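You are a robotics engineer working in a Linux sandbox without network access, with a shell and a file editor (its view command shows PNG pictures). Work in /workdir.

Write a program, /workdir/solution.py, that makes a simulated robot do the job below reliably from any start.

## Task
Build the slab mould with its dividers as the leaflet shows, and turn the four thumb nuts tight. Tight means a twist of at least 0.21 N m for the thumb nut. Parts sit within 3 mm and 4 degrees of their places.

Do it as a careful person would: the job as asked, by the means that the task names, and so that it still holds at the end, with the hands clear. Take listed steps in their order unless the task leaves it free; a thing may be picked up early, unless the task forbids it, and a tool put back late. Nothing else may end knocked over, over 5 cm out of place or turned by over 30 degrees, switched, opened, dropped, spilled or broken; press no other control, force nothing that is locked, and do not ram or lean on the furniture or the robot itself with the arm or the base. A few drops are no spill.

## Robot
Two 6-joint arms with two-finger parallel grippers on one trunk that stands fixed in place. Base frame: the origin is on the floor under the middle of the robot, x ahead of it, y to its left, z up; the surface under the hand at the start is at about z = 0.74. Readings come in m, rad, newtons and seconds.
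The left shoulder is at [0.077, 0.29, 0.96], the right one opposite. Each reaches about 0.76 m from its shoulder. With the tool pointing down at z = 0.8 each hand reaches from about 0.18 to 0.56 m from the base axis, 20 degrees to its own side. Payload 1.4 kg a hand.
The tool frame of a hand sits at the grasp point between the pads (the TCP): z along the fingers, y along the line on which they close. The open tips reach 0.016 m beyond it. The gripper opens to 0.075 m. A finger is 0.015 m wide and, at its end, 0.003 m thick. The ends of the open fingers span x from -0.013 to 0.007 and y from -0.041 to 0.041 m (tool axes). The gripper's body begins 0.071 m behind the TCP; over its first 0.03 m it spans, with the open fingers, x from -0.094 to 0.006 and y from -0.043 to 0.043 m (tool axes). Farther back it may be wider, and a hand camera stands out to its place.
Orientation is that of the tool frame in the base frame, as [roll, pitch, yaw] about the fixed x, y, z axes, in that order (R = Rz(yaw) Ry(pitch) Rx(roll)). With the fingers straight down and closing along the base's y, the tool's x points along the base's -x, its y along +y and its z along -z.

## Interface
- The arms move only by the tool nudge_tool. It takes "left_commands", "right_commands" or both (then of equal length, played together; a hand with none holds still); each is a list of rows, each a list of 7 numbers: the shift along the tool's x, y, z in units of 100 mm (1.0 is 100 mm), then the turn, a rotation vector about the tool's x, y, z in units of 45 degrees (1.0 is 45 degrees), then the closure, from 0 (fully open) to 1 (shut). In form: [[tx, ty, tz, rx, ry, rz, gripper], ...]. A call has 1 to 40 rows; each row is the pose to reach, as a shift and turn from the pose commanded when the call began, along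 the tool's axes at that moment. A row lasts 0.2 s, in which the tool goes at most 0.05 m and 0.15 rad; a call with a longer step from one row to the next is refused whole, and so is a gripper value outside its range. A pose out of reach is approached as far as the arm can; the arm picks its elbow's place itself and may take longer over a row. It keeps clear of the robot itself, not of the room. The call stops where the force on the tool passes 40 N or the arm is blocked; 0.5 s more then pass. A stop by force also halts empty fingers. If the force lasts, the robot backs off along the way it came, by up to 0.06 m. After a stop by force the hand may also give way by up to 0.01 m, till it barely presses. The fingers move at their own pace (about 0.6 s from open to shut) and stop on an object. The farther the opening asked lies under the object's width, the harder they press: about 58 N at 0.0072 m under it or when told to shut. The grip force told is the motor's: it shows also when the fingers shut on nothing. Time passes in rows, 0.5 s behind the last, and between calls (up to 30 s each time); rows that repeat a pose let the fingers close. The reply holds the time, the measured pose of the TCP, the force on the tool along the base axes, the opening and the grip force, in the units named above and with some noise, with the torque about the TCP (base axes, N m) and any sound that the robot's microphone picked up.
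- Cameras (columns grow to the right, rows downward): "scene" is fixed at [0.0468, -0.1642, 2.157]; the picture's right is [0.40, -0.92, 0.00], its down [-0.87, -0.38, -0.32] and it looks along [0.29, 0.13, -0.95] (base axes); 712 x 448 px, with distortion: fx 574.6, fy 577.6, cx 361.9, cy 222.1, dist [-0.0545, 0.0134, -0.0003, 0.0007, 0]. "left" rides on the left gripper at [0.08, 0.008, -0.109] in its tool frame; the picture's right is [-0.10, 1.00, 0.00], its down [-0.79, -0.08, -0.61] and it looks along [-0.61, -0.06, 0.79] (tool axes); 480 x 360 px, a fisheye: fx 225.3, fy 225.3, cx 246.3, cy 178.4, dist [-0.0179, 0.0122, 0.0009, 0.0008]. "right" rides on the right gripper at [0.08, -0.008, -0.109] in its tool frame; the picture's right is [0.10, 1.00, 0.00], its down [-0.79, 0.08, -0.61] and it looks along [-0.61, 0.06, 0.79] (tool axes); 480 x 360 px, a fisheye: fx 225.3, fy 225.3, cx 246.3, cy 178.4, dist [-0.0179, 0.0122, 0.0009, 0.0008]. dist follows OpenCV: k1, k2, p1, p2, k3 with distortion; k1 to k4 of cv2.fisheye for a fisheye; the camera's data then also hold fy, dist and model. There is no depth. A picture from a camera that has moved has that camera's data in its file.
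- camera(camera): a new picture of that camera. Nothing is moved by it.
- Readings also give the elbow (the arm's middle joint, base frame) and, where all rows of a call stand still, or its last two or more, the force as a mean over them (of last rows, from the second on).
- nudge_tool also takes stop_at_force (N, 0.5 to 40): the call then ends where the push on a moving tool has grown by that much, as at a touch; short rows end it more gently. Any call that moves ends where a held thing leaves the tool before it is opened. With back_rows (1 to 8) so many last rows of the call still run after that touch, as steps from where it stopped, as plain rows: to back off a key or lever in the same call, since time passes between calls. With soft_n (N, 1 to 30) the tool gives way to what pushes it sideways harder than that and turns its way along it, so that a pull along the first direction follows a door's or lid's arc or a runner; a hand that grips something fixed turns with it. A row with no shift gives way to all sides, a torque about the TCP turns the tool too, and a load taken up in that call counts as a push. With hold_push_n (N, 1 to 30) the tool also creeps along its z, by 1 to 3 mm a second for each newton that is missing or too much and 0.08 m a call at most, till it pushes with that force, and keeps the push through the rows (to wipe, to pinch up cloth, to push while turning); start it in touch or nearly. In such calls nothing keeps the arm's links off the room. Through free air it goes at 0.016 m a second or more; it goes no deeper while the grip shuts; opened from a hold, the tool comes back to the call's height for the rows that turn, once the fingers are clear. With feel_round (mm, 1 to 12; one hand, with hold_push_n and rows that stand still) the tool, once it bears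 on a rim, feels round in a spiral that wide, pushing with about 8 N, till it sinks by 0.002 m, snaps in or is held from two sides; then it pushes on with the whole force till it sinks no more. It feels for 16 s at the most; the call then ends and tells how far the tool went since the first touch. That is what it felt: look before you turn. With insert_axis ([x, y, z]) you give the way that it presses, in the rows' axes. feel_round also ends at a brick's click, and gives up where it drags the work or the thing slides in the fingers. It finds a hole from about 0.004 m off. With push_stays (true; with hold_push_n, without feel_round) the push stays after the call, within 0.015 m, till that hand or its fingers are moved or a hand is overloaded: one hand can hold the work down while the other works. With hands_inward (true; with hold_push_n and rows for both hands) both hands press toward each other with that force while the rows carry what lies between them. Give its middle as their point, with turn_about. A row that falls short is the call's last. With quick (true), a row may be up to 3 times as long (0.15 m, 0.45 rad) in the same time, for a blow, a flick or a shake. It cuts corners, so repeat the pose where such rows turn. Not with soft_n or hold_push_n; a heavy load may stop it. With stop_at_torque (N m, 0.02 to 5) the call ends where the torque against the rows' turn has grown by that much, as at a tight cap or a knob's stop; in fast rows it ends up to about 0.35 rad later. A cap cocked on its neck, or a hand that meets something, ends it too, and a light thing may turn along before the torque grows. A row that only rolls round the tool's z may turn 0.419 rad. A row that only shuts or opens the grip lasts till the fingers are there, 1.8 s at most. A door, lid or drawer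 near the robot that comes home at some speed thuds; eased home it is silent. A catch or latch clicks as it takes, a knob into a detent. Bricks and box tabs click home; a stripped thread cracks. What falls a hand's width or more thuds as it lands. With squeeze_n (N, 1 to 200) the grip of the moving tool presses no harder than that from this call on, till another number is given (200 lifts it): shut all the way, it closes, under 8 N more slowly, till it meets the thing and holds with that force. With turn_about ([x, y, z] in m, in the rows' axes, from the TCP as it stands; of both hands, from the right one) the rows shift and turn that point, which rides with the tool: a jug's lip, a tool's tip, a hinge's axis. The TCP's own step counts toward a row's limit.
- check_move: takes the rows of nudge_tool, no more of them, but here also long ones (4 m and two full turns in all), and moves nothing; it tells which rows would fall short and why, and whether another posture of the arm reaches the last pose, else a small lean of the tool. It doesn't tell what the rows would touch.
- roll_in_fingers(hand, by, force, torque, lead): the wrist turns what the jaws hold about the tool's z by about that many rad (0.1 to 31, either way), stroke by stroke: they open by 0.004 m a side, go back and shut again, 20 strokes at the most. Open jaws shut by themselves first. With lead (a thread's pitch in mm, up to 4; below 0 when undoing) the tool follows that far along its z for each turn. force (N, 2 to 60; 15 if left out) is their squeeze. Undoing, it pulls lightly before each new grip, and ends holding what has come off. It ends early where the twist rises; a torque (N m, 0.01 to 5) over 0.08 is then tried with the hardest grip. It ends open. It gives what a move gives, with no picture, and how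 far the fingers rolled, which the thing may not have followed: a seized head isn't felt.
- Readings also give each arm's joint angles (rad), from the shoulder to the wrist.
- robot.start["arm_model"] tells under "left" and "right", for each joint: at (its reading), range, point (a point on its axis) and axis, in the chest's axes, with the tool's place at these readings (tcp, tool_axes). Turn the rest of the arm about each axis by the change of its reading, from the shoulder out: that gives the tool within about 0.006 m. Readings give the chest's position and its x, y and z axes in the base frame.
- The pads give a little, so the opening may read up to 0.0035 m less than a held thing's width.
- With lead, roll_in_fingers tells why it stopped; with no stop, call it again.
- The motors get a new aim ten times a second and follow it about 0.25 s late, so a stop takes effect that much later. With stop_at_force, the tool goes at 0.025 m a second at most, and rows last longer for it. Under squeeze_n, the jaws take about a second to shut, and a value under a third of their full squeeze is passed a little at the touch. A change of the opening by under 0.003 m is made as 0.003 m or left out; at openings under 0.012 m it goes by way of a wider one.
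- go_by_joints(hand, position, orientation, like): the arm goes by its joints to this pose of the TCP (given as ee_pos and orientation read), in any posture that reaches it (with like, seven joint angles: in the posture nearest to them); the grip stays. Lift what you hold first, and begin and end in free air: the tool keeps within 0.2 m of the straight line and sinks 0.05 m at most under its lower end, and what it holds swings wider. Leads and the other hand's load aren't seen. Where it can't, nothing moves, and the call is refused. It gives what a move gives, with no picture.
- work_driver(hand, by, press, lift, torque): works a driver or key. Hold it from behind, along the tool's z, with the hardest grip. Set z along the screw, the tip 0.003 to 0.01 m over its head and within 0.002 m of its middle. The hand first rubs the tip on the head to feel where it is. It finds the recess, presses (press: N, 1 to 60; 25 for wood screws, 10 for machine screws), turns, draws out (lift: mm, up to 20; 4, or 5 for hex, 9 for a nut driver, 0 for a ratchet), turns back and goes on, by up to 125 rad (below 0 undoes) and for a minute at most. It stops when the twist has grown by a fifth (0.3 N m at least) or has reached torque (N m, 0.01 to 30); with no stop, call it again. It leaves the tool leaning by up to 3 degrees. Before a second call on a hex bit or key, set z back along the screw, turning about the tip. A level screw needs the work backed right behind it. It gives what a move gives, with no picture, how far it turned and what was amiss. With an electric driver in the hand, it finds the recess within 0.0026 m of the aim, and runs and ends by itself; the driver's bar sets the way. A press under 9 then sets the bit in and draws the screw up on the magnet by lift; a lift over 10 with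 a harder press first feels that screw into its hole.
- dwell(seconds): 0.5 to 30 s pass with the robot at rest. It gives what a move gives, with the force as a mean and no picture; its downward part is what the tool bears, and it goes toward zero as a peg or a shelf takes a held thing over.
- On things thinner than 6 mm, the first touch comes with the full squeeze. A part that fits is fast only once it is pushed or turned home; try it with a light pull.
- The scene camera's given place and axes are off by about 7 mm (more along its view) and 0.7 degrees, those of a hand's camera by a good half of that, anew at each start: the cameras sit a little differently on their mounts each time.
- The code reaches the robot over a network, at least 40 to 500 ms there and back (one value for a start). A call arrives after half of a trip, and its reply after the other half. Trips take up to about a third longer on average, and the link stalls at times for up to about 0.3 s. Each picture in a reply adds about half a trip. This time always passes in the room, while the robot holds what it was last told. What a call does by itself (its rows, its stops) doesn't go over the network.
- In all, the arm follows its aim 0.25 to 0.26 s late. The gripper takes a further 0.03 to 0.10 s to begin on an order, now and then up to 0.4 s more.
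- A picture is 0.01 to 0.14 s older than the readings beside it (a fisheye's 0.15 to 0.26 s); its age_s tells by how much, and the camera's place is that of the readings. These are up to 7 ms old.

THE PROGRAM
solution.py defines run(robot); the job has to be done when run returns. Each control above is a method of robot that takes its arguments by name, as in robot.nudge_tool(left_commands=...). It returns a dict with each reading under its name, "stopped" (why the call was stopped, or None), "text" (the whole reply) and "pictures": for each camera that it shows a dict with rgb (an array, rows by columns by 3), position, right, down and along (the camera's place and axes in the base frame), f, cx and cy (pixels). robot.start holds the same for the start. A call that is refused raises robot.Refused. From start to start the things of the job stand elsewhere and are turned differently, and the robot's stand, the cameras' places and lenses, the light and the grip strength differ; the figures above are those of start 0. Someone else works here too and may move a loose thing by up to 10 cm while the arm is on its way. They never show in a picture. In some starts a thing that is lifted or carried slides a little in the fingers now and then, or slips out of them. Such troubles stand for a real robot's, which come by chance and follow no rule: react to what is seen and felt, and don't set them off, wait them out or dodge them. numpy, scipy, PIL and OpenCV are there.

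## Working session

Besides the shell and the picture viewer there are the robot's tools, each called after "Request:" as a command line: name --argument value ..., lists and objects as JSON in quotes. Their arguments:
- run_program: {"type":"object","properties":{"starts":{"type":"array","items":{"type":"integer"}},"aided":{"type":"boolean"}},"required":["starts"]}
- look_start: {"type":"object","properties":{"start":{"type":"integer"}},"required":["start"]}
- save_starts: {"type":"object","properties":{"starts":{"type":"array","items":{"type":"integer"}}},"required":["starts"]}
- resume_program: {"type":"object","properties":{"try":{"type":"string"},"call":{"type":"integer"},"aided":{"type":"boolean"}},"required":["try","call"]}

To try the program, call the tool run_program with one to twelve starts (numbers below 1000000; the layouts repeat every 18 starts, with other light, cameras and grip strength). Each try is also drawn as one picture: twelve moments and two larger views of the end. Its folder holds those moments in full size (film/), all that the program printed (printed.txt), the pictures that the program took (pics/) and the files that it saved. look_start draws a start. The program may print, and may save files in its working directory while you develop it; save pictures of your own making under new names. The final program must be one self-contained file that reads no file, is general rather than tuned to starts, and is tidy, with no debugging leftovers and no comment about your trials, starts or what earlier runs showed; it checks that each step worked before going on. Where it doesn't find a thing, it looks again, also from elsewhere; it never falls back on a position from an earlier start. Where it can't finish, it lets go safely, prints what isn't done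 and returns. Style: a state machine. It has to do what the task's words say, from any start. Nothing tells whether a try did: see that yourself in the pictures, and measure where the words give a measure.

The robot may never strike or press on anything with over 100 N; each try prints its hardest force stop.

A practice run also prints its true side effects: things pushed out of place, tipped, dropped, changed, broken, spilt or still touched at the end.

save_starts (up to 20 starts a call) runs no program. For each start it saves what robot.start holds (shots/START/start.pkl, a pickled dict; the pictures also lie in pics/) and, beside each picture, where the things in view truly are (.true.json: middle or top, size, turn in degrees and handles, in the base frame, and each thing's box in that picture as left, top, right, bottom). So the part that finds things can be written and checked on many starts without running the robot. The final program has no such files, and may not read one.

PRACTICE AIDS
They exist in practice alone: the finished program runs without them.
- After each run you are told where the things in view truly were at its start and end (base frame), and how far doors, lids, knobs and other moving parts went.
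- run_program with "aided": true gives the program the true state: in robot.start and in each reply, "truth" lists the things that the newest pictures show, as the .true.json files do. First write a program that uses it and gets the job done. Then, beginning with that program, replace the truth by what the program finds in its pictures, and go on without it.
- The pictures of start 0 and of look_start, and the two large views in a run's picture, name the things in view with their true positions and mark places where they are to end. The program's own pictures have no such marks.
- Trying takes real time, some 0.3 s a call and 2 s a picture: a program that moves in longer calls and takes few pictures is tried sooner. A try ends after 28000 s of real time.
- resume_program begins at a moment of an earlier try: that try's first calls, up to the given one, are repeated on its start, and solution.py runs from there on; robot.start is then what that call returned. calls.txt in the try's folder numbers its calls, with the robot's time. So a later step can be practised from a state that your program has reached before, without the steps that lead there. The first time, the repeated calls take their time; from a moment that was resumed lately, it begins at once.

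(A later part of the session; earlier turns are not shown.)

```bash
cd /workdir && cat src/g_plan.py
```

```text
# ---------------------------------------------------------------- choosing grasps, places and viewpoints

LIFT = 0.042
HAND_OVER_LIFT = 0.07
LEEWAY = 0.05
# How high over its seat a part meets the rest of the mould, and how high it is brought in.
ENTRY = {END_WALL: 0.073, SIDE_WALL: 0.045, LONG_DIVIDER: 0.045, SHORT_DIVIDER: 0.045, BAR: 0.028, NUT: 0.016}
HOVER = {shape: 0.085 if shape is SIDE_WALL else height + 0.02 for shape, height in ENTRY.items()}
STEADY = (END_WALL, SIDE_WALL, BAR, NUT)
NUT_OPENING = 0.042
RACK_SHIFT, RACK_TURN = 0.042, 24 * DEG

# In the thing's frame: the tool as the open hand reaches for it and once the pads have squared it up, and the
# way from which the hand comes. The span is the thing's width between the pads.
Hold = collections.namedtuple("Hold", "awkward reach hold way span opening")
Grasp = collections.namedtuple("Grasp", Hold._fields + ("cost", "arm", "thing", "place"))


def thickness(shape):
    return 0.028 if shape is NUT else shape.size[1]


def turns(shape):
    """The turns about the upright that leave a part the same."""
    return spin(Z, np.arange(0, 360, {NUT: 20, END_WALL: 360}.get(shape, 180)) * DEG)


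def pinch(yaw, along, tips, tilt):
    """Tool poses that straddle a long thing, with the fingertips at a height."""
    height = tips + 0.016 * np.cos(tilt) + 0.0055 * np.abs(np.sin(tilt))
    return planar(0, 0, height, yaw) @ slide(X, along - 0.006 * np.sin(tilt)) @ spin(Y, -tilt) @ DOWN


def awkwardness(along, tilt):
    return (along / 0.04) ** 2 + ((tilt - 5 * DEG) / (30 * DEG)) ** 2


@functools.cache
def upright_holds(shape):
    """Ways to take a thing from its top."""
    is_round = shape in (NUT, STUD)
    yaw, along, tilt, lean = grid(np.arange(0, 360, 20 if is_round else 180) * DEG,
                                  [0.0] if is_round else np.linspace(-1, 1, 21) * (shape.high[0] - 0.014),
                                  np.arange(-25, 51, 5) * DEG, np.arange(-40, 41, 8) * DEG if shape is END_WALL else [0.0])
    tips = {NUT: 4, BAR: 2.5, STUD: 66}.get(shape, 22) * MM
    hold, span = pinch(yaw, along, tips, tilt), np.full(len(yaw), thickness(shape))
    reach = slide(Z, tips + 0.011) @ spin(X, lean) @ slide(Z, -tips - 0.011) @ hold
    return Hold(awkwardness(along, tilt) + np.abs(lean) / (6 * DEG), reach, hold, np.tile(Z, (len(yaw), 1)), span,
                span + 0.022 + 0.025 * np.abs(np.sin(lean)))


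@functools.cache
def any_holds(shape):
    """Ways to take a part from any side."""
    if shape is NUT:
        yaw, tilt = grid(np.arange(0, 360, 15) * DEG, np.arange(0, 360, 15) * DEG)
        hold, span = planar(0, 0, 0.011, yaw) @ spin(Y, tilt) @ slide(Z, 0.011) @ DOWN, np.full(len(yaw), thickness(NUT))
        return Hold(0 * yaw, hold, hold, -hold[:, :3, 2], span, span + 0.022)
    alongs = np.array([0, -10, 10, -36, 36, -44, 44, -80, 80]) * MM
    quarter, yaw, along, tilt, depth = grid(np.arange(4), [0, np.pi], alongs[np.abs(alongs) < shape.high[0] - 0.014],
                                            np.arange(-20, 51, 10) * DEG, np.array([3.3, 7, 11, 20]) * MM)
    side, span = frame(shape.middle) @ spin(X, quarter * np.pi / 2), shape.size[1 + quarter % 2]
    hold = side @ pinch(yaw, along, shape.size[2 - quarter % 2] / 2 - depth, tilt)
    return Hold(awkwardness(along, tilt) + 4 - 200 * depth, hold, hold, side[:, :3, 2], span, span + 0.022)


@contextlib.contextmanager
def supposing(node, T):
    before, node.T = node.T, T
    try:
        yield
    finally:
        node.T = before


class Planner(Finder):
    """Chooses how to hold things, where to put them and from where to look at them."""

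    restlessness = 0.0

    def loose(self, shape):
        """The parts of a kind that are not on the base, the nearest first."""
        parts = [thing for thing in self.things if thing.shape is shape and thing.parent is not self.base]
        return sorted(parts, key=lambda thing: thing.world()[0, 3])

    def empty_seats(self, shape):
        placed = [thing.T[:3, 3] for thing in self.things if thing.shape is shape and thing.parent is self.base]
        return [seat for seat in SEATS[shape] if all(norm((seat[:3, 3] - at)[:2]) > 0.01 for at in placed)]

    def stands(self, thing):
        return thing.T[2, 3] < TABLE + 0.003 and tilt_of(thing.T) < 5 * DEG

    def ease(self, arm, poses, lift=LIFT, way=Z):
        """The leeway at tool poses and on the way to them."""
        return np.minimum(leeway(arm.posture(poses)), leeway(arm.posture(slide(way, lift) @ poses)))

    def elbow_room(self, arm, pose, openings, ignore, lift=LIFT, way=Z, astray=0.0):
        """The least room that the hand has as it comes to the pose and shuts, if it goes so far astray."""
        poses = slide(way, np.linspace(0, lift, 3)) @ pose
        if astray:
            poses = np.concatenate([slide(axis, astray) @ poses[:2] for axis in (X, -X, Y, -Y)])
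        return self.room(arm, arm.posture(poses), openings, ignore, laden=False, shy=False).min()

    def clearance(self, thing, poses, ignore=()):
        """How far the thing, with what it carries, would stand from all else at each of the poses."""
        family = self.family(thing)
        points = np.vstack([apply(inv(thing.world()) @ node.world(), node.shape.filling(0.015)) for node in family])
        others = [body for body in self.things + self.obstacles[1:] if body not in family and body not in ignore]
        return gaps(apply(poses, points), others).min(-1)

    # ------------------------------------------------------------ grasps

    def choose_grasp(self, thing, places, lift=LIFT, arms=None, extra=0.0, holds=upright_holds):
        """The handiest grasp that takes the thing to one of the places, or None; each place may cost extra."""
        holds, T = holds(thing.shape), thing.world()
        ways, options = holds.way @ T[:3, :3].T, []
        for arm in arms or self.arms:
            start = self.ease(arm, T @ holds.reach, LIFT, ways)
            some = np.flatnonzero((start > LEEWAY) & (ways[:, 2] > 0.4))
            some = some[np.argsort(holds.awkward[some])[:max(40000 // len(places), 200)]]
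            if len(some):
                ease = np.minimum(start[some], self.ease(arm, places[:, None] @ holds.hold[some], lift))
                cost = holds.awkward[some] + 4 * (1 - ways[some, 2]) + 0.25 / np.clip(ease, LEEWAY, 0.8) + np.reshape(extra, (-1, 1))
                cost += self.random.uniform(0, self.restlessness, len(some))
                cost[ease < LEEWAY] = np.inf
                options += [(cost[p, g], arm, some[g], p) for g in range(len(some))
                            for p in np.argsort(cost[:, g])[:8] if cost[p, g] < np.inf]
        ignore = [thing, self.base] if thing.shape is STUD else [thing]

        @functools.cache
        def can_take(arm, g, astray):
            return self.elbow_room(arm, T @ holds.reach[g], (holds.span[g], holds.opening[g]), ignore, LIFT, ways[g], astray) > 0

        @functools.cache
        def can_place(arm, g, p, astray):
            return self.elbow_room(arm, places[p] @ holds.hold[g], holds.span[g] + np.array([0, 0.013]), ignore, lift, Z, astray) > 0

        best = None
        for cost, arm, g, p in sorted(options, key=lambda option: option[0]):
            if best and cost > best.cost or can_take.cache_info().misses + can_place.cache_info().misses > (120 if best else 700):
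                break
            if can_take(arm, g, 0) and can_place(arm, g, p, 0):
                cost += 2.5 * (not can_take(arm, g, 0.004)) + 1.5 * (not can_place(arm, g, p, 0.002))
                if not best or cost < best.cost:
                    best = Grasp(*(values[g] for values in holds), cost, arm, thing, places[p])
        return best

    def seat_poses(self, shape):
        return np.concatenate([self.base.world() @ seat @ turns(shape) for seat in self.empty_seats(shape)])

    def grasp_for_seat(self, thing):
        return self.choose_grasp(thing, self.seat_poses(thing.shape), HOVER[thing.shape])

    def choose_place(self, arm, places, lift=LIFT):
        """The handiest of the places for the part that the arm holds, or None."""
        tools = places @ inv(arm.held.T)
        ease, openings = self.ease(arm, tools, lift), (arm.span, arm.span + 0.008)
        return next((places[i] for i in np.argsort(-ease)[:40]
                     if ease[i] > 0 and self.elbow_room(arm, tools[i], openings, [], lift) > -0.002), None)

    def spots(self, thing, margin):
        """Poses at which the thing could stand free on the table, or on the base's plate."""
        low, high = self.patch
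        x, y, yaw = self.random.uniform((*low, -np.pi), (*high, np.pi), (4000, 3)).T
        poses = planar(x, y, TABLE, yaw)
        feet = apply(poses, thing.shape.filling(1))
        on_table = np.all((feet[..., :2] > low) & (feet[..., :2] < high), (1, 2))
        on_plate = np.all(np.abs(apply(inv(self.base.world()), feet)[..., :2]) < BASE.high[:2], (1, 2))
        poses[:, 2, 3] += on_plate * PLATE * MM
        poses, on_plate = poses[on_table], on_plate[on_table]
        return poses[self.clearance(thing, raised(poses, on_plate * 1.1 * margin)) > margin]

    def grasp_for_regrasp(self, thing):
        """A grasp that sets the thing down where it can be taken afresh for a seat."""
        holds, spots = upright_holds(thing.shape), self.spots(thing, 0.02)
        hold = holds.hold[holds.awkward < 0.5]
        seats = self.seat_poses(thing.shape)
        ease = np.max([np.minimum(self.ease(arm, spots[:, None] @ hold),
                                  self.ease(arm, seats[:, None] @ hold, HOVER[thing.shape]).max(0)).max(1) for arm in self.arms], 0)
        spots = spots[ease > 0.12][:100]
        while len(spots):
            grasp = self.choose_grasp(thing, spots, extra=2 * norm(spots[:, :3, 3] - thing.world()[:3, 3]))
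            if grasp is None:
                break
            with supposing(thing, grasp.place):
                onward = self.grasp_for_seat(thing)
            if onward and onward.cost < 4:
                return grasp
            spots = spots[norm(twist(inv(grasp.place) @ spots) * [20, 20, 20, 1, 1, 1]) > 0.7]
        return None

    def grasp_for_hand_over(self, thing):
        """A grasp that just lifts the thing, however it lies."""
        lifted = raised(thing.world(), 0.06)[None]
        options = [self.choose_grasp(thing, lifted, 0.01, holds=holds) for holds in (upright_holds, any_holds)]
        return min(filter(None, options), key=lambda grasp: grasp.cost, default=None)

    def choose_hand_over(self, giver, seats):
        """A grasp by which the other hand takes the held part by its top, with the part's place in the air, or None."""
        part, taker, holds = giver.held, self.other(giver), upright_holds(giver.held.shape)
        some = np.flatnonzero((holds.awkward < 6) & (holds.opening == holds.opening.min()))
        hand = np.vstack([finger_points(side, holds.span[0], holds.opening.min()) for side in (-1, 1)] + LIMB_POINTS[:4])
        gap = gaps(apply(part.world() @ holds.hold[some], hand), giver.standing(giver.q)[:5]).min(1)
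        some, gap = some[gap > 0.004], gap[gap > 0.004]
        x, y, z, yaw, pitch, roll = self.random.uniform((0.28, -0.15, 0.9, -np.pi, -0.5, -2), (0.45, 0.15, 1.0, np.pi, 0.5, 2), (20000, 6)).T
        places = planar(x, y, z, yaw) @ spin(Y, pitch) @ spin(X, roll)
        giving = self.ease(giver, places @ inv(part.T), 0.05, -(places @ inv(part.T))[:, :3, 2])
        places, giving = places[giving > 0.15][:400], giving[giving > 0.15][:400]
        if not len(some) or not len(places):
            return None
        ease = np.minimum(self.ease(taker, places[:, None] @ holds.hold[some], HAND_OVER_LIFT, places[:, None, :3, 2]), giving[:, None])
        onward = self.ease(taker, seats[:, None] @ holds.hold[some], HOVER[part.shape]).max(0)
        cost = holds.awkward[some] + 0.04 / np.minimum(gap, 0.025) + 0.6 / np.clip(ease, 0.01, 0.5) + 0.3 / np.clip(onward, 0.03, 0.3)
        for p, g in zip(*np.unravel_index(np.argsort(cost, None)[:150], cost.shape)):
            q = giver.posture(places[p] @ inv(part.T))
            way = taker.posture(places[p] @ slide(Z, np.array([0, HAND_OVER_LIFT])) @ holds.hold[some[g]])
            rooms = [self.room(arm, postures, [WIDEST], [part], shy=False).min() for arm, postures in ((giver, q), (taker, way))]
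            apart = min(gaps(taker.cloud(way), giver.standing(q)[5:-1]).min(), gaps(giver.cloud([q]), taker.standing(way[0])[5:]).min())
            if ease[p, g] > 0.1 and min(rooms) > 0.02 and apart > 0.02:
                return Grasp(*(values[some[g]] for values in holds), cost[p, g], taker, part, places[p])
        return None

    # ------------------------------------------------------------ bringing things within reach

    def base_goal(self):
        """Where the base has to stand for both arms to reach all of the mould, or None if it stands well."""
        def strain(poses):
            studs = apply(poses, np.pad(STUDS, ((0, 0), (0, 1))) * MM)
            far = np.array([norm((studs - arm.root[:3, 3])[..., :2]) for arm in self.arms])
            return np.maximum(far.min(0).max(-1), 0.47) + 0.25 * np.maximum(far.max((0, -1)), 0.62)

        T = self.base.world()
        x, y, turn = grid(np.arange(-0.16, 0.001, 0.005), np.arange(-0.08, 0.081, 0.01), np.linspace(0, 1, 3))
        goals = planar(T[0, 3] + x, T[1, 3] + y, TABLE, yaw_of(T) - turn * wrap(yaw_of(T) - np.pi / 2, np.pi))
        goals = goals[apply(goals, BASE.filling(1))[..., 0].min(1) > self.patch[0][0] - 0.018]
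        cost = strain(goals) + 0.1 * norm(goals[:, :3, 3] - T[:3, 3])
        for i in np.argsort(cost):
            if cost[i] > strain(T) - 0.012:
                break
            if self.way_is_free(self.base, goals[i]):
                return goals[i]
        return None

    def way_is_free(self, thing, goal):
        """Whether the thing can slide to the goal without meeting anything but nuts."""
        room = self.clearance(thing, between(thing.world(), goal, np.linspace(0, 1, 7)), self.loose(NUT))
        return room.min() > min(room[0] - 0.002, 0.012) and room[-1] > 0.014

    def rack_goal(self, rack):
        """A place near by at which all of the rack's load is within reach, or None if it stands well."""
        def ease(poses):
            least = []
            for part in self.members(rack):
                holds = upright_holds(part.shape)
                tools = (poses @ part.T)[:, None] @ holds.reach[holds.awkward < 3][::3]
                least.append(np.max([self.ease(arm, tools).max(1) for arm in self.arms], 0))
            return np.min(least, 0)

        T = rack.world()
        if all(self.grasp_for_seat(part) for part in self.members(rack)) and ease(T[None])[0] > 0.14:
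            return None
        x, y, turn = grid(np.arange(-0.04, 0.001, 0.008), np.arange(-0.03, 0.031, 0.01), np.arange(-24, 25, 4) * DEG)
        goals = planar(T[0, 3] + x, T[1, 3] + y, TABLE, yaw_of(T) + turn)
        near = norm(goals[:, :2, 3] - self.first_places[rack][:2, 3]) < RACK_SHIFT
        near &= np.abs(wrap(yaw_of(goals) - yaw_of(self.first_places[rack]))) < RACK_TURN + DEG
        goals, effort = goals[near], (np.hypot(x, y) + 0.1 * np.abs(turn))[near]
        gain = np.minimum(ease(goals), 0.3) - effort
        for i in np.argsort(-gain):
            if gain[i] > min(ease(T[None])[0], 0.3) and self.way_is_free(rack, goals[i]):
                return goals[i]
        return None

    def choose_handles(self, thing, goal):
        """Grasps by which to slide the thing to the goal: the base by its two near studs, a rack by one of its parts."""
        def grasp(handle, arms=None):
            return self.choose_grasp(handle, (goal @ inv(thing.T) @ handle.world())[None], arms=arms)

        if thing is self.base:
            studs = sorted((Node(frame((x * MM, y * MM, 0)), thing, STUD) for x, y in STUDS), key=lambda stud: stud.world()[0, 3])
            grasps = [grasp(stud, [arm]) for stud, arm in zip(sorted(studs[:2], key=lambda stud: -stud.world()[1, 3]), self.arms)]
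            return grasps if all(grasps) else []
        parts = sorted(self.members(thing), key=lambda part: part.world()[0, 3])
        return list(itertools.islice(filter(None, map(grasp, parts)), 1))

    def nuts_in_way(self, thing, goal):
        way = [Node(T @ inv(thing.world()) @ node.world(), shape=node.shape)
               for T in between(thing.world(), goal, np.linspace(0, 1, 6)) for node in self.family(thing)]
        return [nut for nut in self.loose(NUT) if gaps(nut.world()[:3, 3], way) < 0.026], way

    def grasp_for_parking(self, nut, way):
        spots = self.spots(nut, 0.022)
        spots = spots[(gaps(spots[:, :3, 3], way) > 0.04) & (spots[:, 2, 3] < TABLE + MM)]
        spots = spots[np.max([self.ease(arm, raised(spots, 0.02) @ DOWN) for arm in self.arms], 0) > 0.2][:150]
        return self.choose_grasp(nut, spots, extra=2 * norm(spots[:, :3, 3] - nut.world()[:3, 3])) if len(spots) else None

    def choose_hook(self, bar):
        """(arm, tool poses, the bar's new pose) to swing one end of a far bar nearer with a fingertip behind it."""
        T, options = bar.world(), []
        T = T if T[0, 1] > 0 else T @ spin(Z, np.pi)
        for end, angle in itertools.product((-1, 1), np.arange(8, 45, 6) * DEG):
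            pivot = T @ slide(X, -0.11 * end)
            swing = pivot @ spin(Z, np.linspace(0, -end * angle, 5)) @ inv(pivot)
            if self.clearance(bar, swing[2:] @ T).min() > 0.003:
                with supposing(bar, swing[-1] @ T):
                    grasp = self.grasp_for_seat(bar)
                options.append(((grasp.cost if grasp else 20 - 15 * angle) + 5 * angle, end, swing))
        along, aside, pitch, roll = grid(np.arange(0.05, 0.101, 0.0125), np.arange(-40, 41, 10) * DEG,
                                         np.arange(15, 56, 5) * DEG, np.arange(-105, 106, 15) * DEG)
        awkward = (aside / 0.5) ** 2 + (pitch / 0.7) ** 2 + ((aside - roll) % np.pi - np.pi / 2) ** 2 + ((along - 0.08) / 0.03) ** 2
        for _, end, swing in sorted(options, key=lambda option: option[0]):
            tools = (T @ planar(end * along, 0.015, 0.0055, np.pi / 2 + aside) @ spin(Y, -pitch) @ DOWN
                     @ spin(Z, roll) @ slide(Z, -0.016))
            for arm in self.arms:
                ease = np.minimum(self.ease(arm, tools, 0.03), self.ease(arm, swing[-1] @ tools, 0.03))
                some = np.flatnonzero(ease > LEEWAY)
                for i in some[np.argsort(awkward[some] + 0.1 / np.minimum(ease[some], 0.4))[:60]]:
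                    if self.room(arm, arm.posture(swing @ tools[i]), [0], [bar], shy=False).min() > -0.0005:
                        return arm, inv(bar.world()) @ swing @ tools[i], swing[-1] @ bar.world()
        return None

    def choose_strokes(self, nut):
        """An arm and tool poses round the nut, in the base's frame, in the order of a stroke that tightens it."""
        yaws, best = np.arange(144) * -5 * DEG, (0, None, None)
        for arm, tilt in itertools.product(self.arms, np.arange(0, 41, 8) * DEG):
            poses = frame(nut.T[:3, 3] * [1, 1, 0]) @ pinch(yaws, 0.0, (NUT_SEAT + 5) * MM, tilt)
            tools = self.base.world() @ poses
            good = self.ease(arm, tools, 0.004) > 0.06
            good[good] = self.room(arm, arm.posture(tools[good]), (thickness(NUT), NUT_OPENING), [nut], laden=False, shy=False) > 0
            for usable, run in itertools.groupby(range(len(yaws)), good.__getitem__):
                run = list(run)
                worth = usable * len(run) * (1 - tilt)
                if worth > best[0] and len(run) > 6:
                    best = (worth, arm, poses[run])
        if best[1] is None:
            raise Trouble("no hand can turn the thumb nut")
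        return best[1:]

    # ------------------------------------------------------------ viewpoints

    def viewpoint(self, arm, points, busy=(), facing=None, nearest=0.15):
        """A posture from which the camera sees the points, clear of the other arm at its busy postures."""
        other = self.other(arm)
        round_about, steep, far, right, up, roll = self.random.uniform(
            (-np.pi, 0.2, nearest, -0.5, 0.1, -np.pi), (np.pi, 1.15, nearest + 0.3, 0.5, 0.55, np.pi), (8000, 6)).T
        cameras = (frame(points.mean(0)) @ spin(Z, round_about) @ spin(Y, steep) @ slide(Z, far) @ DOWN
                   @ spin(Z, roll) @ spin(Y, right) @ spin(X, -up))
        q = np.vstack([arm.aimed(), arm.posture(cameras @ inv(arm.camera.T))])
        q = q[(leeway(q) > 0.1) | (np.arange(len(q)) == 0)]
        cameras = arm.frames(q)[:, 6] @ arm.camera.T
        pixels = arm.lens.project(apply(inv(cameras), points))
        across, down = np.moveaxis(pixels - arm.lens.centre, -1, 0)
        sight = points - cameras[:, None, :3, 3]
        worth = arm.lens.inside(pixels, 22) * (np.abs(across) > 45 + 1.2 * down) / np.maximum(norm(sight), nearest)
        if facing is not None:
            worth = worth * (0.4 + np.minimum(np.abs(unit(sight) @ facing), 0.6))
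        worth = worth * (0.8 + 0.2 * np.exp(-3 * norm(q - arm.aimed())))[:, None] * np.exp(-0.08 * norm(q - arm.aimed()))[:, None]
        limbs = [limb for posture in (busy if len(busy) else [other.q]) for limb in other.standing(posture)]
        bodies = [thing for thing in self.things if thing is not other.held] + limbs
        best = (0, None)
        for i in np.argsort(-worth.sum(1))[:500]:
            if worth[i].sum() <= best[0]:
                break
            if gaps(arm.cloud([q[i]]), limbs).min() > 0.04:
                score = worth[i] @ (first_hit(cameras[i, :3, 3], points, bodies)[0] > 0.96)
                if score > best[0] and self.room(arm, q[i], [arm.opening], shy=False) > 0.02:
                    best = (score, q[i])
        if best[1] is None:
            raise Trouble("there is no place to look from")
        note("viewpoint", arm.hand, round(best[0] / len(points), 2), best[1].round(2))  #dbg
        return best[1]
```

```bash
cd /workdir && cat src/h_hand.py
```

```text
# ---------------------------------------------------------------- handling parts

# Where each hand looks from at first: place, yaw, pitch and opening.
SURVEY = [(0.36, 0.10, 0.99, -10, 20, WIDEST), (0.48, 0.27, 0.97, 0, 30, 0.04), (0.32, 0.33, 0.99, 0, 0, 0.0)]
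IN_HAND = sigma((2, 0.2, 2), (0.3, 1.5, 0.3))
CREEP = sigma((1, 0.03, 1), (0.05, 0.7, 0.05))
SET_DOWN = sigma((3, 3, 0.3), (0.2, 0.2, 2))
IN_SEAT = sigma((1, 1, 2), (1, 1, 0.5))
SEATED = 0.0028
DIP = 0.007
AMPLE_TORQUE = 0.36


def between_pads(T):
    """The tool pose that a grasp asks for, in the tool's frame, once the pads have squared the part up."""
    for _ in range(3):
        T = frame(turn=np.cross(T[:3, 1], Y)) @ T
    return slide(Y, -T[1, 3]) @ T


def upright(T, level):
    return planar(T[0, 3], T[1, 3], level, yaw_of(T))


class Handler(Planner):
    """Takes things, watches them in the hand and sets them in their places."""

    # ------------------------------------------------------------ looking for things

    def survey_views(self):
        views = []
        for arm in self.arms:
            for x, y, z, yaw, pitch, opening in SURVEY:
                pose = planar(x, y * arm.side, z, yaw * arm.side * DEG) @ spin(Y, -pitch * DEG) @ DOWN
                pose = pose @ untwist(self.random.uniform(-1, 1, 6) * sigma(20, 10) * min(self.restlessness, 1))
                arm.opening = 0 if arm.held else opening
                self.travel(arm, within_limits(arm.posture(pose)))
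                views.append(self.kept(self.photograph(arm, gauge=arm.opening > 0)))
        return views + [self.kept(self.photograph())]

    def face(self, arm, points, **options):
        """Takes an empty hand to where its camera sees the points."""
        arm.opening = 0
        self.travel(arm, self.viewpoint(arm, points, **options))

    def search(self, thing):
        """Finds a thing that has moved or fallen: round its last place first, then all over the table."""
        last, family, anyhow = thing.world(), self.family(thing), thing.shape in SEATS
        points = apply(upright(last, TABLE), np.stack(grid([-0.1, 0, 0.1], [-0.1, 0, 0.1], [0.03]), 1))
        views = []
        for arm in self.arms:
            if not arm.held:
                self.face(arm, points, nearest=0.22)
                views.append(self.photograph(arm))
                self.observe(views[-1:], skip=family)
                self.kept(views[-1])
                self.travel(arm, self.home(arm))
        if not self.locate(thing, views + [self.kept(self.photograph())], around(thing, 0.27), anyhow):
            views += self.survey_views()
            self.observe(views, within=3, skip=family)
            if not self.locate(thing, views, WORK_AREA, anyhow):
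                raise Trouble(f"the {thing.shape.name} is not in sight")

    def search_in_hand(self, arm):
        """Finds how a part has slid between the pads."""
        part, other = arm.held, self.other(arm)
        self.face(other, apply(part.world(), part.shape.filling(1)), facing=arm.T[:3, 1])
        views = [self.photograph(each) for each in self.arms]
        x, z, turn = grid(np.linspace(-0.02, 0.02, 11), np.linspace(-0.02, 0.02, 11), np.linspace(-60, 60, 31) * DEG)
        poses = slide(X, x) @ slide(Z, z) @ spin(Y, turn) @ part.T
        known = [thing for thing in self.things if thing is not part]
        merit = sum(Clues(view, part.shape, known).merit(arm.T @ poses) for view in views)
        if not self.try_places(part, views, [(T, as_seen_from(T, 2 * IN_HAND)) for T in poses[np.argsort(-merit)[:4]]], 1):
            raise Trouble(f"the {part.shape.name} is not seen in the hand")

    def doubt(self, thing, times):
        """Allows for the thing to have shifted a little."""
        whole = thing.chain()[-1]
        if whole in self.arms:
            self.belief.loosen(thing, times * as_seen_from(thing.T, CREEP))
        else:
            self.belief.loosen(whole, times * self.lying_doubt(whole))
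        if whole.shape in RACK_LOADS:
            self.belief.loosen(thing, IN_RACK)

    def behold(self, things, arms, times=1):
        """Looks at things, and searches wider for those that are not quite where they were."""
        views = [self.photograph(arm) for arm in arms]
        for reaches in (NEAR_SEARCH, WIDE_SEARCH):
            for thing in things:
                self.doubt(thing, times)
            seen = self.observe(views, reaches=reaches)
            if set(seen) & set(self.family(self.base)):
                seen += [thing for thing in things if self.base in thing.chain()]
            seen += [arm.held for arm in self.arms if arm.held and arm.held.shape is NUT]
            things, times = [thing for thing in things if thing not in seen], 6
            if not things:
                return
        self.missing += things
        raise Trouble(f"the {things[0].shape.name} is not where it was")

    # ------------------------------------------------------------ taking and letting go

    def come_down(self, arm, thing, pose, opening, lift=LIFT, way=Z):
        """Brings the hand to a pose in the thing's frame, looking at the thing as it comes."""
        def short_by(distance):
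            return thing.world() @ slide(way, distance) @ pose

        arm.opening = opening
        self.travel(arm, arm.posture(short_by(lift)))
        for distance in (0.62 * lift, 0):
            self.behold([thing], [arm])
            if self.straight(arm, short_by(distance), stride=0.01, stop_at_force=GUARD_FORCE):
                raise Trouble("the hand has met something")
        if not self.settle(arm, short_by(0), 1.5 * MM, 2):
            raise Trouble("the hand has met something")

    def shut_on(self, grasps, squeeze=200):
        self.grip([grasp.arm for grasp in grasps], 0, squeeze)
        note("gripped", [round(grasp.arm.width / MM, 1) for grasp in grasps])  #dbg
        for grasp in grasps:
            if not -min(3.6 * MM, grasp.span / 2) < grasp.arm.width - grasp.span < 3 * MM:
                raise Trouble(f"the {grasp.thing.shape.name} is not between the fingers")

    def take_hold(self, grasp):
        """Shuts the hand on a part; a thin one that lies flat is felt for and held gently."""
        arm, thing = grasp.arm, grasp.thing
        by_edges = grasp.span > 0.04
        if by_edges:
            self.straight(arm, thing.world() @ slide(grasp.way, -0.002) @ grasp.reach, stride=0.002, stop_at_force=6)
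        self.shut_on([grasp], 30 if by_edges else 200)
        thing.T = between_pads(inv(arm.T) @ thing.world() @ grasp.reach) @ inv(grasp.hold)
        thing.parent, arm.held, arm.span = arm, thing, arm.width
        self.belief.loosen(thing, as_seen_from(thing.T, IN_HAND), keep=0)

    def pick_up(self, grasp):
        arm, thing = grasp.arm, grasp.thing
        self.make_way(arm, *(thing.world() @ slide(grasp.way, [0, LIFT]) @ grasp.reach))
        self.come_down(arm, thing, grasp.reach, grasp.opening, LIFT, grasp.way)
        self.take_hold(grasp)
        self.rise(arm, 0.07)
        self.behold([thing], [arm])

    def hand_over(self, grasp):
        taker, giver, part = grasp.arm, self.other(grasp.arm), grasp.thing
        self.travel(taker, self.home(taker))
        self.travel(giver, giver.posture(grasp.place @ inv(part.T)))
        self.come_down(taker, part, grasp.reach, grasp.opening, HAND_OVER_LIFT)
        self.take_hold(grasp)
        giver.held = None
        self.grip([giver], giver.span + 0.02)
        self.rise(giver, 0.06, -giver.T[:3, 2])
        self.travel(giver, self.home(giver))
        self.behold([part], [taker], 2)

    def bring(self, arm, pose, tolerance=0.7 * MM, tries=3):
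        """Brings the held part to a pose; returns whether its way was free."""
        return self.settle(arm, pose @ inv(arm.held.T), tolerance, tries)

    def lower(self, arm, pose, force=14, stride=0.005, turn=0.04):
        """Takes the held part toward a pose till it meets resistance; returns how far above that it has stayed."""
        self.straight(arm, pose @ inv(arm.held.T), stride=stride, turn=turn, stop_at_force=force)
        return self.misfit(arm.held, pose)[:, 2].mean()

    def misfit(self, part, pose):
        """How far the part's corners lie from where they would at the pose."""
        corners = np.array([[0, 0, 0.011]]) if part.shape is NUT else part.shape.filling(1)
        return apply(part.world(), corners) - apply(pose, corners)

    def let_go(self, arm, parent, lift=LIFT):
        part = arm.held
        self.relax([arm])
        part.attach(parent)
        arm.held = None
        self.grip([arm], arm.span + 0.014)
        self.rise(arm, lift)

    def set_down(self, arm, place):
        """Stands the held part on the table or on the plate."""
        part = arm.held
        self.make_way(arm, place @ inv(part.T))
        self.travel(arm, arm.posture(raised(place, 0.03) @ inv(part.T)))
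        self.behold([part], [arm])
        self.bring(arm, raised(place, 0.008), 1.5 * MM, 2)
        self.lower(arm, raised(place, -0.002), force=8)
        self.let_go(arm, None)
        part.T = upright(part.T, place[2, 3])
        self.belief.loosen(part, SET_DOWN, keep=0)
        self.behold([part], [arm])

    # ------------------------------------------------------------ bringing things within reach

    def drag(self, thing, grasps, goal):
        """Slides a thing over the table by its handles."""
        first, arms = grasps[0], [grasp.arm for grasp in grasps]
        self.make_way(first.arm, first.thing.world() @ first.reach, first.place @ first.hold)
        for grasp in grasps:
            self.come_down(grasp.arm, grasp.thing, grasp.reach, grasp.opening)
        self.shut_on(grasps)
        holds = {arm: inv(thing.T) @ arm.T for arm in arms}
        for _ in range(2):
            self.follow({arm: self.line(arm, goal @ holds[arm]) for arm in arms}, stride=0.008, turn=0.03)
            note("dragged", [(arm.lag() / MM).round(1) for arm in arms], [self.reply[arm.hand + "_wrist_force"] for arm in arms])  #dbg
        self.relax(arms)
        thing.T = upright(between(*(arm.T @ inv(holds[arm]) for arm in (arms[0], arms[-1])), 0.5), TABLE)
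        if thing.shape in RACK_LOADS:
            self.belief.loosen(first.thing, 3 * IN_RACK)
        self.grip(arms, first.opening)
        self.follow({arm: self.line(arm, raised(arm.T, LIFT)) for arm in arms}, stride=0.02)
        self.behold([first.thing], arms, 4)

    def hook(self, bar, arm, sweep, outcome):
        self.make_way(arm, *(bar.world() @ sweep), raised(bar.world() @ sweep[-1], 0.04))
        self.come_down(arm, bar, sweep[0], 0, 0.03)
        self.straight(arm, *(bar.world() @ sweep[1:]), stride=0.008, turn=0.04)
        self.rise(arm, 0.04)
        bar.T = outcome
        self.missing.append(bar)

    # ------------------------------------------------------------ building

    def insert(self, arm, seat, end):
        """Lowers the held part into its seat, with the other hand's camera looking on; returns whether it went in."""
        part, other = arm.held, self.other(arm)
        shape, entry = part.shape, ENTRY[part.shape]

        def over(height, shift=0.0, dip=0.0):
            return self.base.world() @ seat @ frame((shift * end, 0, height), (0, end * dip / shape.high[0], 0))

        tools, cameras = np.array([over(HOVER[shape]), over(entry), over(0)]) @ inv(part.T), [arm]
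        if shape is NUT:
            self.make_way(arm, *tools)
        self.travel(arm, arm.posture(tools[0]))
        if shape is not NUT:
            self.face(other, apply(over(entry + 0.008), shape.filling(1)), busy=arm.posture(tools), facing=over(0)[:3, 1])
            cameras.append(other)
        self.behold([part, self.base], cameras)
        self.bring(arm, over(entry + 0.01), tries=2)
        self.behold([part], cameras)
        if shape in (END_WALL, BAR, NUT):
            entered = self.thread(arm, over, entry)
        else:
            entered = self.slot(arm, over, entry, cameras)
        if entered and shape is not NUT:
            entered = self.press_home(arm, over(0), cameras)
        if entered:
            self.let_go(arm, self.base, 0.012 if shape is NUT else LIFT)
        else:
            self.relax([arm])
            self.rise(arm, over(HOVER[shape])[2, 3] - part.world()[2, 3])
        return entered

    def thread(self, arm, over, entry):
        """Starts a part with holes on its studs."""
        self.bring(arm, over(entry + 0.002), 1 * MM)
        short = self.lower(arm, over(entry - 0.009), force=9, stride=0.002)
        note("threaded", round(short / MM, 1), (twist(inv(over(entry - 0.009)) @ arm.held.world()) / sigma(1, 1)).round(1), (arm.lag() / MM).round(1), self.reply[arm.hand + "_wrist_force"])  #dbg
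        return short < 0.005

    def slot(self, arm, over, entry, cameras):
        """Starts a wall or divider: one end dips in and is pushed against its stop, which lets the other end follow."""
        self.bring(arm, over(entry + DIP + 0.002, -0.002, DIP))
        if self.lower(arm, over(entry - 0.001, -0.002, DIP), force=9, stride=0.003) > 0.005:
            return False
        self.bring(arm, over(entry - 0.001, 0.003, DIP))
        note("pushed", (twist(inv(over(entry - 0.001, 0, DIP)) @ arm.held.world()) / sigma(1, 1)).round(1), (arm.lag() / MM).round(1), self.reply[arm.hand + "_wrist_force"])  #dbg
        self.lower(arm, over(entry - 0.01, 0.0015), force=9, stride=0.002, turn=0.015)
        self.behold([arm.held], cameras, 3)
        note("slotted", (twist(inv(over(entry - 0.01)) @ arm.held.world()) / sigma(1, 1)).round(1), (arm.lag() / MM).round(1), self.reply[arm.hand + "_wrist_force"])  #dbg
        return self.misfit(arm.held, over(0))[:, 2].max() < entry - 0.003

    def press_home(self, arm, pose, cameras):
        """Lowers a part that has been started all the way; where it sticks, the hand eases off and looks."""
        for _ in range(3):
            self.relax([arm])
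            short = self.lower(arm, raised(pose, -0.002)) - 0.002
            note("lowered", round(short / MM, 1), (twist(inv(pose) @ arm.held.world()) / sigma(1, 1)).round(1), (arm.lag() / MM).round(1), self.reply[arm.hand + "_wrist_force"])  #dbg
            if short > 0.0015:
                self.behold([arm.held], cameras, 3)
            if self.misfit(arm.held, pose)[:, 2].max() < SEATED:
                return True
        return False

    # ------------------------------------------------------------ the thumb nuts

    def twist_felt(self, arm):
        return self.reply[arm.hand + "_ft_torque"][2]

    def reach_for_nut(self, nut):
        """Brings an open hand round a nut on its stud; returns the arm and the postures of a stroke."""
        arm, stroke = self.choose_strokes(nut)
        arm.opening = NUT_OPENING
        if norm(arm.T[:2, 3] - nut.world()[:2, 3]) < 0.02:
            self.rise(arm, 0.02)
        self.make_way(arm, *(self.base.world() @ stroke[::6]))
        self.come_down(arm, nut, inv(nut.T) @ stroke[0], NUT_OPENING, 0.025)
        return arm, self.base.world() @ stroke

    def roll(self, arm, poses, **options):
        return self.follow({arm: arm.posture(poses)}, stride=0.02, turn=0.36, quick=True, **options)

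    def grip_nut(self, arm, nut, squeeze):
        self.grip([arm], 0, squeeze)
        if abs(arm.width - thickness(NUT)) > 4 * MM:
            self.missing.append(nut)
            raise Trouble("the thumb nut is not between the fingers")

    def screw_down(self, nut):
        """Runs the nut down with a light grip, then tightens it with a firm one; returns the twist that it took."""
        arm, stroke = self.reach_for_nut(nut)
        turned = 0
        while turned < 9 * 2 * np.pi:
            self.grip_nut(arm, nut, 14)
            cut = self.roll(arm, raised(stroke, -1.5 * MM), stop_at_torque=0.12)
            reached = np.argmin(norm(arm.posture(stroke) - arm.q))
            turned += reached * 5 * DEG
            felt = self.twist_felt(arm)
            note("stroke", round(turned / 2 / np.pi, 2), cut and "cut", felt, ((arm.aimed() - arm.q) * 1e3).round())  #dbg
            self.grip([arm], NUT_OPENING)
            self.roll(arm, stroke[reached::-1])
            if cut or felt > 0.15:
                felt = self.tighten(arm, nut, stroke)
                if felt >= AMPLE_TORQUE:
                    self.rise(arm, 0.03)
                    return felt
        raise Trouble("the thumb nut does not get tight")

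    def tighten(self, arm, nut, stroke):
        """Turns on in small steps until the twist is ample; returns the twist felt."""
        first = max(len(stroke) // 2 - 6, 0)
        self.roll(arm, stroke[:first + 1])
        self.grip_nut(arm, nut, 200)
        angle = felt = 0
        while felt < AMPLE_TORQUE and angle < min(60, 5 * len(stroke[first + 1:])) * DEG:
            angle += (4 if felt < 0.2 else 2) * DEG
            self.follow({arm: arm.posture(between(stroke[first], stroke[first + 1], angle / (5 * DEG)))[None]}, stride=0.01, rest=3)
            felt = self.twist_felt(arm)
            note("  tighten", round(angle / DEG, 1), felt, ((arm.aimed() - arm.q) * 1e3).round(), round(yaw_of(arm.T) / DEG, 1), self.reply[arm.hand + "_wrist_force"])  #dbg
        self.relax([arm])
        self.grip([arm], NUT_OPENING)
        if felt < AMPLE_TORQUE:
            self.roll(arm, stroke[first::-1])
        return felt
```

```bash
cd /workdir && cat src/i_job.py; cat t15.py fake.py dry.sh
```

```text
# ---------------------------------------------------------------- the job as a state machine

MOST_TROUBLES = 12
MOST_PICKS = 10


class Job(Handler):
    """Each state is a method that does one step, checks it and names the next state."""

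    def __init__(self, robot):
        super().__init__(robot)
        self.state, self.troubles, self.picks = "survey", 0, 0
        self.grasp = self.spot = self.seat = self.goal = self.part = None
        self.to_arrange, self.twists = [], {}

    def work(self):
        while self.state:
            checkpoint(self)  #dbg
            try:
                self.state = getattr(self, self.state)()
            except (Trouble, self.robot.Refused, ValueError, np.linalg.LinAlgError) as trouble:
                note("TROUBLE", self.state, trouble, "" if isinstance(trouble, Trouble) else __import__("traceback").format_exc())  #dbg
                print(f"{self.state}: {trouble}")
                self.troubles += 1
                self.restlessness = 0.5 * (self.troubles - 1)
                if self.state in ("give_up", "withdraw"):
                    self.state = "report"
                else:
                    self.state = "recover" if self.troubles <= MOST_TROUBLES else "give_up"

    def advanced(self):
        self.troubles = self.picks = self.restlessness = 0

    def due(self):
        """The kind of part that the leaflet asks for next."""
        return None if self.to_arrange else next((shape for shape in SEATS if self.empty_seats(shape)), None)

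    def strays(self):
        """Parts that have fallen over or lie on top of something."""
        return [thing for thing in self.things if thing.shape in SEATS and thing.parent is None and not self.stands(thing)]

    def slack_nuts(self):
        return [nut for nut in self.things if nut.shape is NUT and nut.parent is self.base and nut not in self.twists]

    # ------------------------------------------------------------ the states

    def survey(self):
        self.take_stock(self.survey_views())
        self.to_arrange = [thing for thing in self.things if thing is self.base or thing.shape in RACK_LOADS]
        self.advanced()
        return "choose"

    def choose(self):
        if self.missing:
            return "find"
        if self.holder():
            return "carry"
        if self.strays():
            return "plan"
        if self.to_arrange:
            return "arrange"
        if self.slack_nuts():
            return "screw"
        return "plan" if self.due() else "withdraw"

    def find(self):
        """Looks for a thing that is not where it was."""
        thing = self.missing[0]
        if thing.parent in self.arms:
            self.search_in_hand(thing.parent)
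        elif thing.parent and thing.shape in SEATS and self.is_alone_missing(thing):
            thing.attach(None)
            self.twists.pop(thing, None)
            self.search(thing)
        else:
            thing = thing.chain()[-1]
            self.search(thing)
        self.missing = [node for node in self.missing if thing not in node.chain()]
        if thing.parent is None and thing.shape in SEATS:
            self.adopt(thing)
        return "choose"

    def is_alone_missing(self, part):
        """Whether the base or rack that carried the part is still seen in its place."""
        arm = min((arm for arm in self.arms if not arm.held), key=lambda arm: norm(arm.root[:3, 3] - part.world()[:3, 3]))
        self.face(arm, apply(part.parent.world(), part.parent.shape.filling(1)), nearest=0.2)
        self.doubt(part, 1)
        seen = self.look(arm)
        return part not in seen and bool(set(seen) & set(self.family(part.parent)))

    def adopt(self, part):
        """Notes a part that has been found in one of its seats as seated."""
        for seat in self.empty_seats(part.shape):
            for pose in self.base.world() @ seat @ turns(part.shape):
                if np.all(np.abs(self.misfit(part, pose)) < [0.004, 0.004, 0.008 if part.shape is NUT else SEATED]):
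                    part.attach(self.base)
                    self.belief.loosen(part, IN_SEAT, keep=0)

    def arrange(self):
        """Draws the base and then the racks within reach, putting nuts aside that lie in the way."""
        thing = self.to_arrange[0]
        if self.goal is None:
            self.goal = self.base_goal() if thing is self.base else self.rack_goal(thing)
        if self.goal is not None:
            note("goal", thing.shape.name, thing.T[:2, 3].round(3), round(yaw_of(thing.T) / DEG), self.goal[:2, 3].round(3), round(yaw_of(self.goal) / DEG))  #dbg
            nuts, way = self.nuts_in_way(thing, self.goal)
            if nuts:
                self.grasp = self.grasp_for_parking(nuts[0], way)
                if self.grasp is None:
                    raise Trouble("there is no place to put a thumb nut aside")
                self.spot = self.grasp.place
                return "pick"
            grasps = self.choose_handles(thing, self.goal)
            if grasps:
                self.drag(thing, grasps, self.goal)
                self.advanced()
        self.goal = None
        self.to_arrange.pop(0)
        return "choose"

    def plan(self):
        """Chooses the next part and how to get it: straight to its seat, or else by a detour."""
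        parts = self.strays()[:1] or self.loose(self.due())
        part, shape = parts[0], parts[0].shape
        direct = detour = None
        if shape is self.due():
            options = filter(None, map(self.grasp_for_seat, [part] if shape in (END_WALL, BAR) else parts))
            direct = min(options, key=lambda grasp: grasp.cost, default=None)
        if not direct or direct.cost > (7 if shape in (END_WALL, BAR) else 12):
            self.goal = self.choose_hook(part) if shape is BAR and self.stands(part) else None
            if self.goal:
                return "fetch"
            if shape in STEADY and tilt_of(part.world()) < 20 * DEG:
                detour = self.grasp_for_regrasp(part) if shape is self.due() else self.grasp_for_parking(part, [self.base])
        self.grasp, self.spot = detour or direct or self.grasp_for_hand_over(part), detour and detour.place
        if self.grasp is None:
            self.missing.append(part)
            self.to_arrange += part.chain()[1:]
            raise Trouble(f"no hand can take the {shape.name}")
        return "pick"

    def fetch(self):
        self.hook(self.loose(BAR)[0], *self.goal)
        self.goal = None
        return self.count_pick("choose")

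    def count_pick(self, following):
        self.picks += 1
        return following if self.picks <= MOST_PICKS else "give_up"

    def pick(self):
        g = self.grasp  #dbg
        note("grasp", g.thing.shape.name, g.thing.world()[:3, 3].round(3), g.arm.hand, "cost", round(g.cost, 1), "along", round(g.hold[0, 3] / MM), "tilt", round(180 - tilt_of(g.hold) / DEG), "lean", round(norm(twist(inv(g.hold) @ g.reach)[3:]) / DEG), "to", g.place[:3, 3].round(3), self.spot is None)  #dbg
        self.pick_up(self.grasp)
        return self.count_pick("carry")

    def carry(self):
        """Decides where the held part goes: to the spot planned for it, to a seat, or to the other hand."""
        arm = self.holder()
        part, shape = arm.held, arm.held.shape
        if self.spot is not None and self.choose_place(arm, self.spot[None], 0.03) is not None:
            return "put_down"
        places = self.seat_poses(shape) if shape is self.due() else self.spots(part, 0.03)
        place = self.choose_place(arm, places, HOVER[shape])
        if place is not None and shape is self.due():
            self.seat = inv(self.base.world()) @ place
            return "fit"
        if place is None and shape in STEADY:
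            place = self.choose_place(arm, self.spots(part, 0.03), 0.03)
        self.spot, self.grasp = place, place is None and self.choose_hand_over(arm, places[:40]) or None
        if place is None and self.grasp is None:
            raise Trouble(f"the {shape.name} is held awkwardly")
        return "pass_on" if self.grasp else "put_down"

    def put_down(self):
        self.set_down(self.holder(), self.spot)
        self.spot = None
        return "choose"

    def pass_on(self):
        g = self.grasp  #dbg
        note("hand-over", g.arm.hand, "cost", round(g.cost, 1), (twist(g.place) / sigma(1, 1)).round(), "along", round(g.hold[0, 3] / MM), "tilt", round(180 - tilt_of(g.hold) / DEG))  #dbg
        self.hand_over(self.grasp)
        return self.count_pick("carry")

    def fit(self):
        arm = self.holder()
        self.part = arm.held
        if not any(self.insert(arm, self.seat, end) for end in (1, -1, 1)):
            if self.part.shape in STEADY:
                self.spot = self.choose_place(arm, self.spots(self.part, 0.03), 0.03)
            raise Trouble(f"the {self.part.shape.name} does not go in")
        return "check"

    def check(self):
        """Looks whether the part sits in its seat."""
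        part, is_nut = self.part, self.part.shape is NUT
        part.T = raised(self.seat, (THREAD_START - NUT_SEAT) * MM * is_nut)
        self.belief.loosen(part, IN_SEAT, keep=0)
        seen = self.look(*self.arms)
        note("checked", part.shape.name, part in seen, (twist(inv(self.seat) @ part.T) / sigma(1, 1)).round(1))  #dbg
        if not is_nut and (part not in seen or self.misfit(part, self.base.world() @ self.seat)[:, 2].max() > SEATED):
            part.attach(None)
            self.missing.insert(0, part)
            raise Trouble(f"the {part.shape.name} is not seen in its seat")
        self.advanced()
        return "choose"

    def screw(self):
        nut = self.slack_nuts()[0]
        self.twists[nut] = self.screw_down(nut)
        nut.T = upright(nut.T, NUT_SEAT * MM)
        self.belief.loosen(nut, IN_SEAT)
        self.advanced()
        return "choose"

    def recover(self):
        """Gets the hands into free air."""
        for arm in self.arms:
            if arm.has_lost():
                part, arm.held = arm.held, None
                part.parent, part.T = None, upright(part.world(), TABLE)
                self.missing.insert(0, part)
                self.spot = None
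                self.rise(arm, 0.03)
        self.relax(self.arms)
        for arm in self.arms:
            if not arm.held and arm.opening < arm.width - 2 * MM:
                self.grip([arm], min(arm.width + 0.013, WIDEST))
            if arm.T[2, 3] < TABLE + 0.15:
                self.rise(arm, TABLE + 0.15 - arm.T[2, 3])
        self.goal = None
        return "choose" if self.patch else "survey"

    def give_up(self):
        """Lays down what is held."""
        self.recover()
        arm = self.holder()
        if arm:
            part = arm.held
            spots = self.spots(part, 0.04) @ part.shape.turned(X, 0)
            place = self.choose_place(arm, spots, 0.03)
            if place is not None:
                self.travel(arm, arm.posture(raised(place, 0.03) @ inv(part.T)))
            drop = apply(part.world(), part.shape.filling(1))[:, 2].min() - TABLE
            self.lower(arm, raised(part.world(), -drop), force=8)
            self.let_go(arm, None)
        return "withdraw"

    def withdraw(self):
        for arm in self.arms:
            self.travel(arm, self.home(arm))
        return "report"

    def report(self):
        if not self.patch:
            print("Not done: the kit was not found, and nothing is built.")
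            return None
        undone = [f"{len(self.empty_seats(shape))} x {shape.name} not fitted" for shape in SEATS if self.empty_seats(shape)]
        if len(self.twists) < len(STUDS):
            undone.append(f"{len(STUDS) - len(self.twists)} x thumb nut not tight")
        print("Not done: " + ", ".join(undone) if undone else "The mould is built and its four thumb nuts are tight.")
        return None


def run(robot):
    Job(robot).work()
# offline dry run of the planner on true layouts
from fake import *
LOG[0]=open('/dev/null','w')
def dry(n):
    st=fake(n,Job); st.first_places={t:t.world() for t in st.things}; st.map_table([]) if 0 else None
    c=np.vstack([apply(t.world(),t.shape.filling(1)) for t in st.things])[:,:2]; st.patch=c.min(0),c.max(0)
    x,y=max((t.T[0,3],t.T[1,3]) for t in st.things if t.shape is BAR)
    st.obstacles=FURNITURE+[Node(frame((x+0.028,y,TABLE),(0,12*DEG,0)),shape=Shape('leaflet',boxes=[(0,99,-225,225,0,330)]))]
    out=[]; ims=[paint(canvas(),sorted(st.things,key=lambda t:t.world()[2,3]))]; slow=0
    def drag(thing,handles,goal):
        for h,arms in handles:
            g=st.choose_grasp(h,(goal@inv(thing.world())@h.world())[None],arms=arms)
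            if g is None: raise Trouble('no handle')
        out.append(f'drag {thing.shape.name} {((goal-thing.T)[:2,3]/MM).round()} {wrap(yaw_of(goal)-yaw_of(thing.T))/DEG:.0f} ->{goal[:2,3].round(3)}'); thing.T=goal
    st.drag=drag; state='choose'
    try:
      for k in range(90):
        t0=time.time()
        if state in('choose','arrange'):
            if state=='choose' and len(st.arranged)==3 and not st.loose(NUT) and len(st.twists)==len([t for t in st.things if t.shape is NUT]): break
            state=getattr(st,state)()
            if len(st.arranged)==3 and len(ims)==1: ims.append(paint(canvas(),sorted(st.things,key=lambda t:t.world()[2,3])))
        elif state=='pick':
            g=st.grasp; lean=norm(twist(inv(g.hold)@g.reach)[3:])/DEG
            if st.spot is not None or g.cost>2.5: out.append(f"{'stage ' if st.spot is not None else ''}{g.thing.shape.name[:5]} {g.cost:.1f}"+(f' lean{lean:.0f}' if lean>1 else ''))
            g.thing.parent,g.thing.T=(None,g.place) if st.spot is not None else (st.base,inv(st.base.world())@g.place); state='choose'
        elif state=='fetch':
            b=st.loose(BAR)[0]; a,sw,o=st.goal; out.append(f'hook {a.hand[0]} {wrap(yaw_of(o)-yaw_of(b.T))/DEG:.0f} p{180-tilt_of(sw[0])/DEG:.0f}'); b.T=o; st.goal=None; state='choose'
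        elif state=='screw':
            nut=next(t for t in st.things if t.shape is NUT and t.parent is st.base and t not in st.twists); a,s=st.choose_strokes(nut); st.twists[nut]=1
            out.append(f'{len(s)*5}/{180-tilt_of(s[0])/DEG:.0f}'); state='choose'
        else: break
        slow=max(slow,time.time()-t0)
    except Trouble as e: out.append(f'TROUBLE {e}')
    print(n,f'[{slow:.0f}s]',' | '.join(out),flush=True); cv2.imwrite(f'v/dry{n}.png',np.hstack(ims))
for n in map(int,sys.argv[1:]): dry(n)
from dev import *
from lay import true_things,canvas,paint,px
class FakeRobot:
    def __init__(s,n): s.start=pickle.load(open(f'/workdir/shots/{n}/start.pkl','rb'))
def fake(n,cls=None):
    st=(cls or Handler)(FakeRobot(n)); th=true_things(n)
    st.base=[t for t in th if t.shape is BASE][0]
    for rack,loads in RACK_LOADS.items():
        parts=[t for t in th if t.shape in [s for s,_ in loads]]
        c=np.mean([t.T[:3,3] for t in parts],0); yaw=yaw_of(parts[0].T)
        if len(parts)<4: print('rack incomplete',n)
        r=Node(planar(c[0],c[1],TABLE,yaw),None,rack); th.append(r)
        for t in parts: t.attach(r)
    st.things=th
    for a in st.arms: a.q=st.home(a); a.aim=forward(a.root,a.q)[6]; a.T=a.frames(a.q)[6]
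    return st
export OMP_NUM_THREADS=1 OPENBLAS_NUM_THREADS=1; (python3 t15.py 0 1 2 3 4 5 6 7 8 > v/d0.txt 2>&1 & python3 t15.py 9 10 11 12 13 14 15 16 17 > v/d1.txt 2>&1; wait); tail -n 12 v/d0.txt v/d1.txt
```

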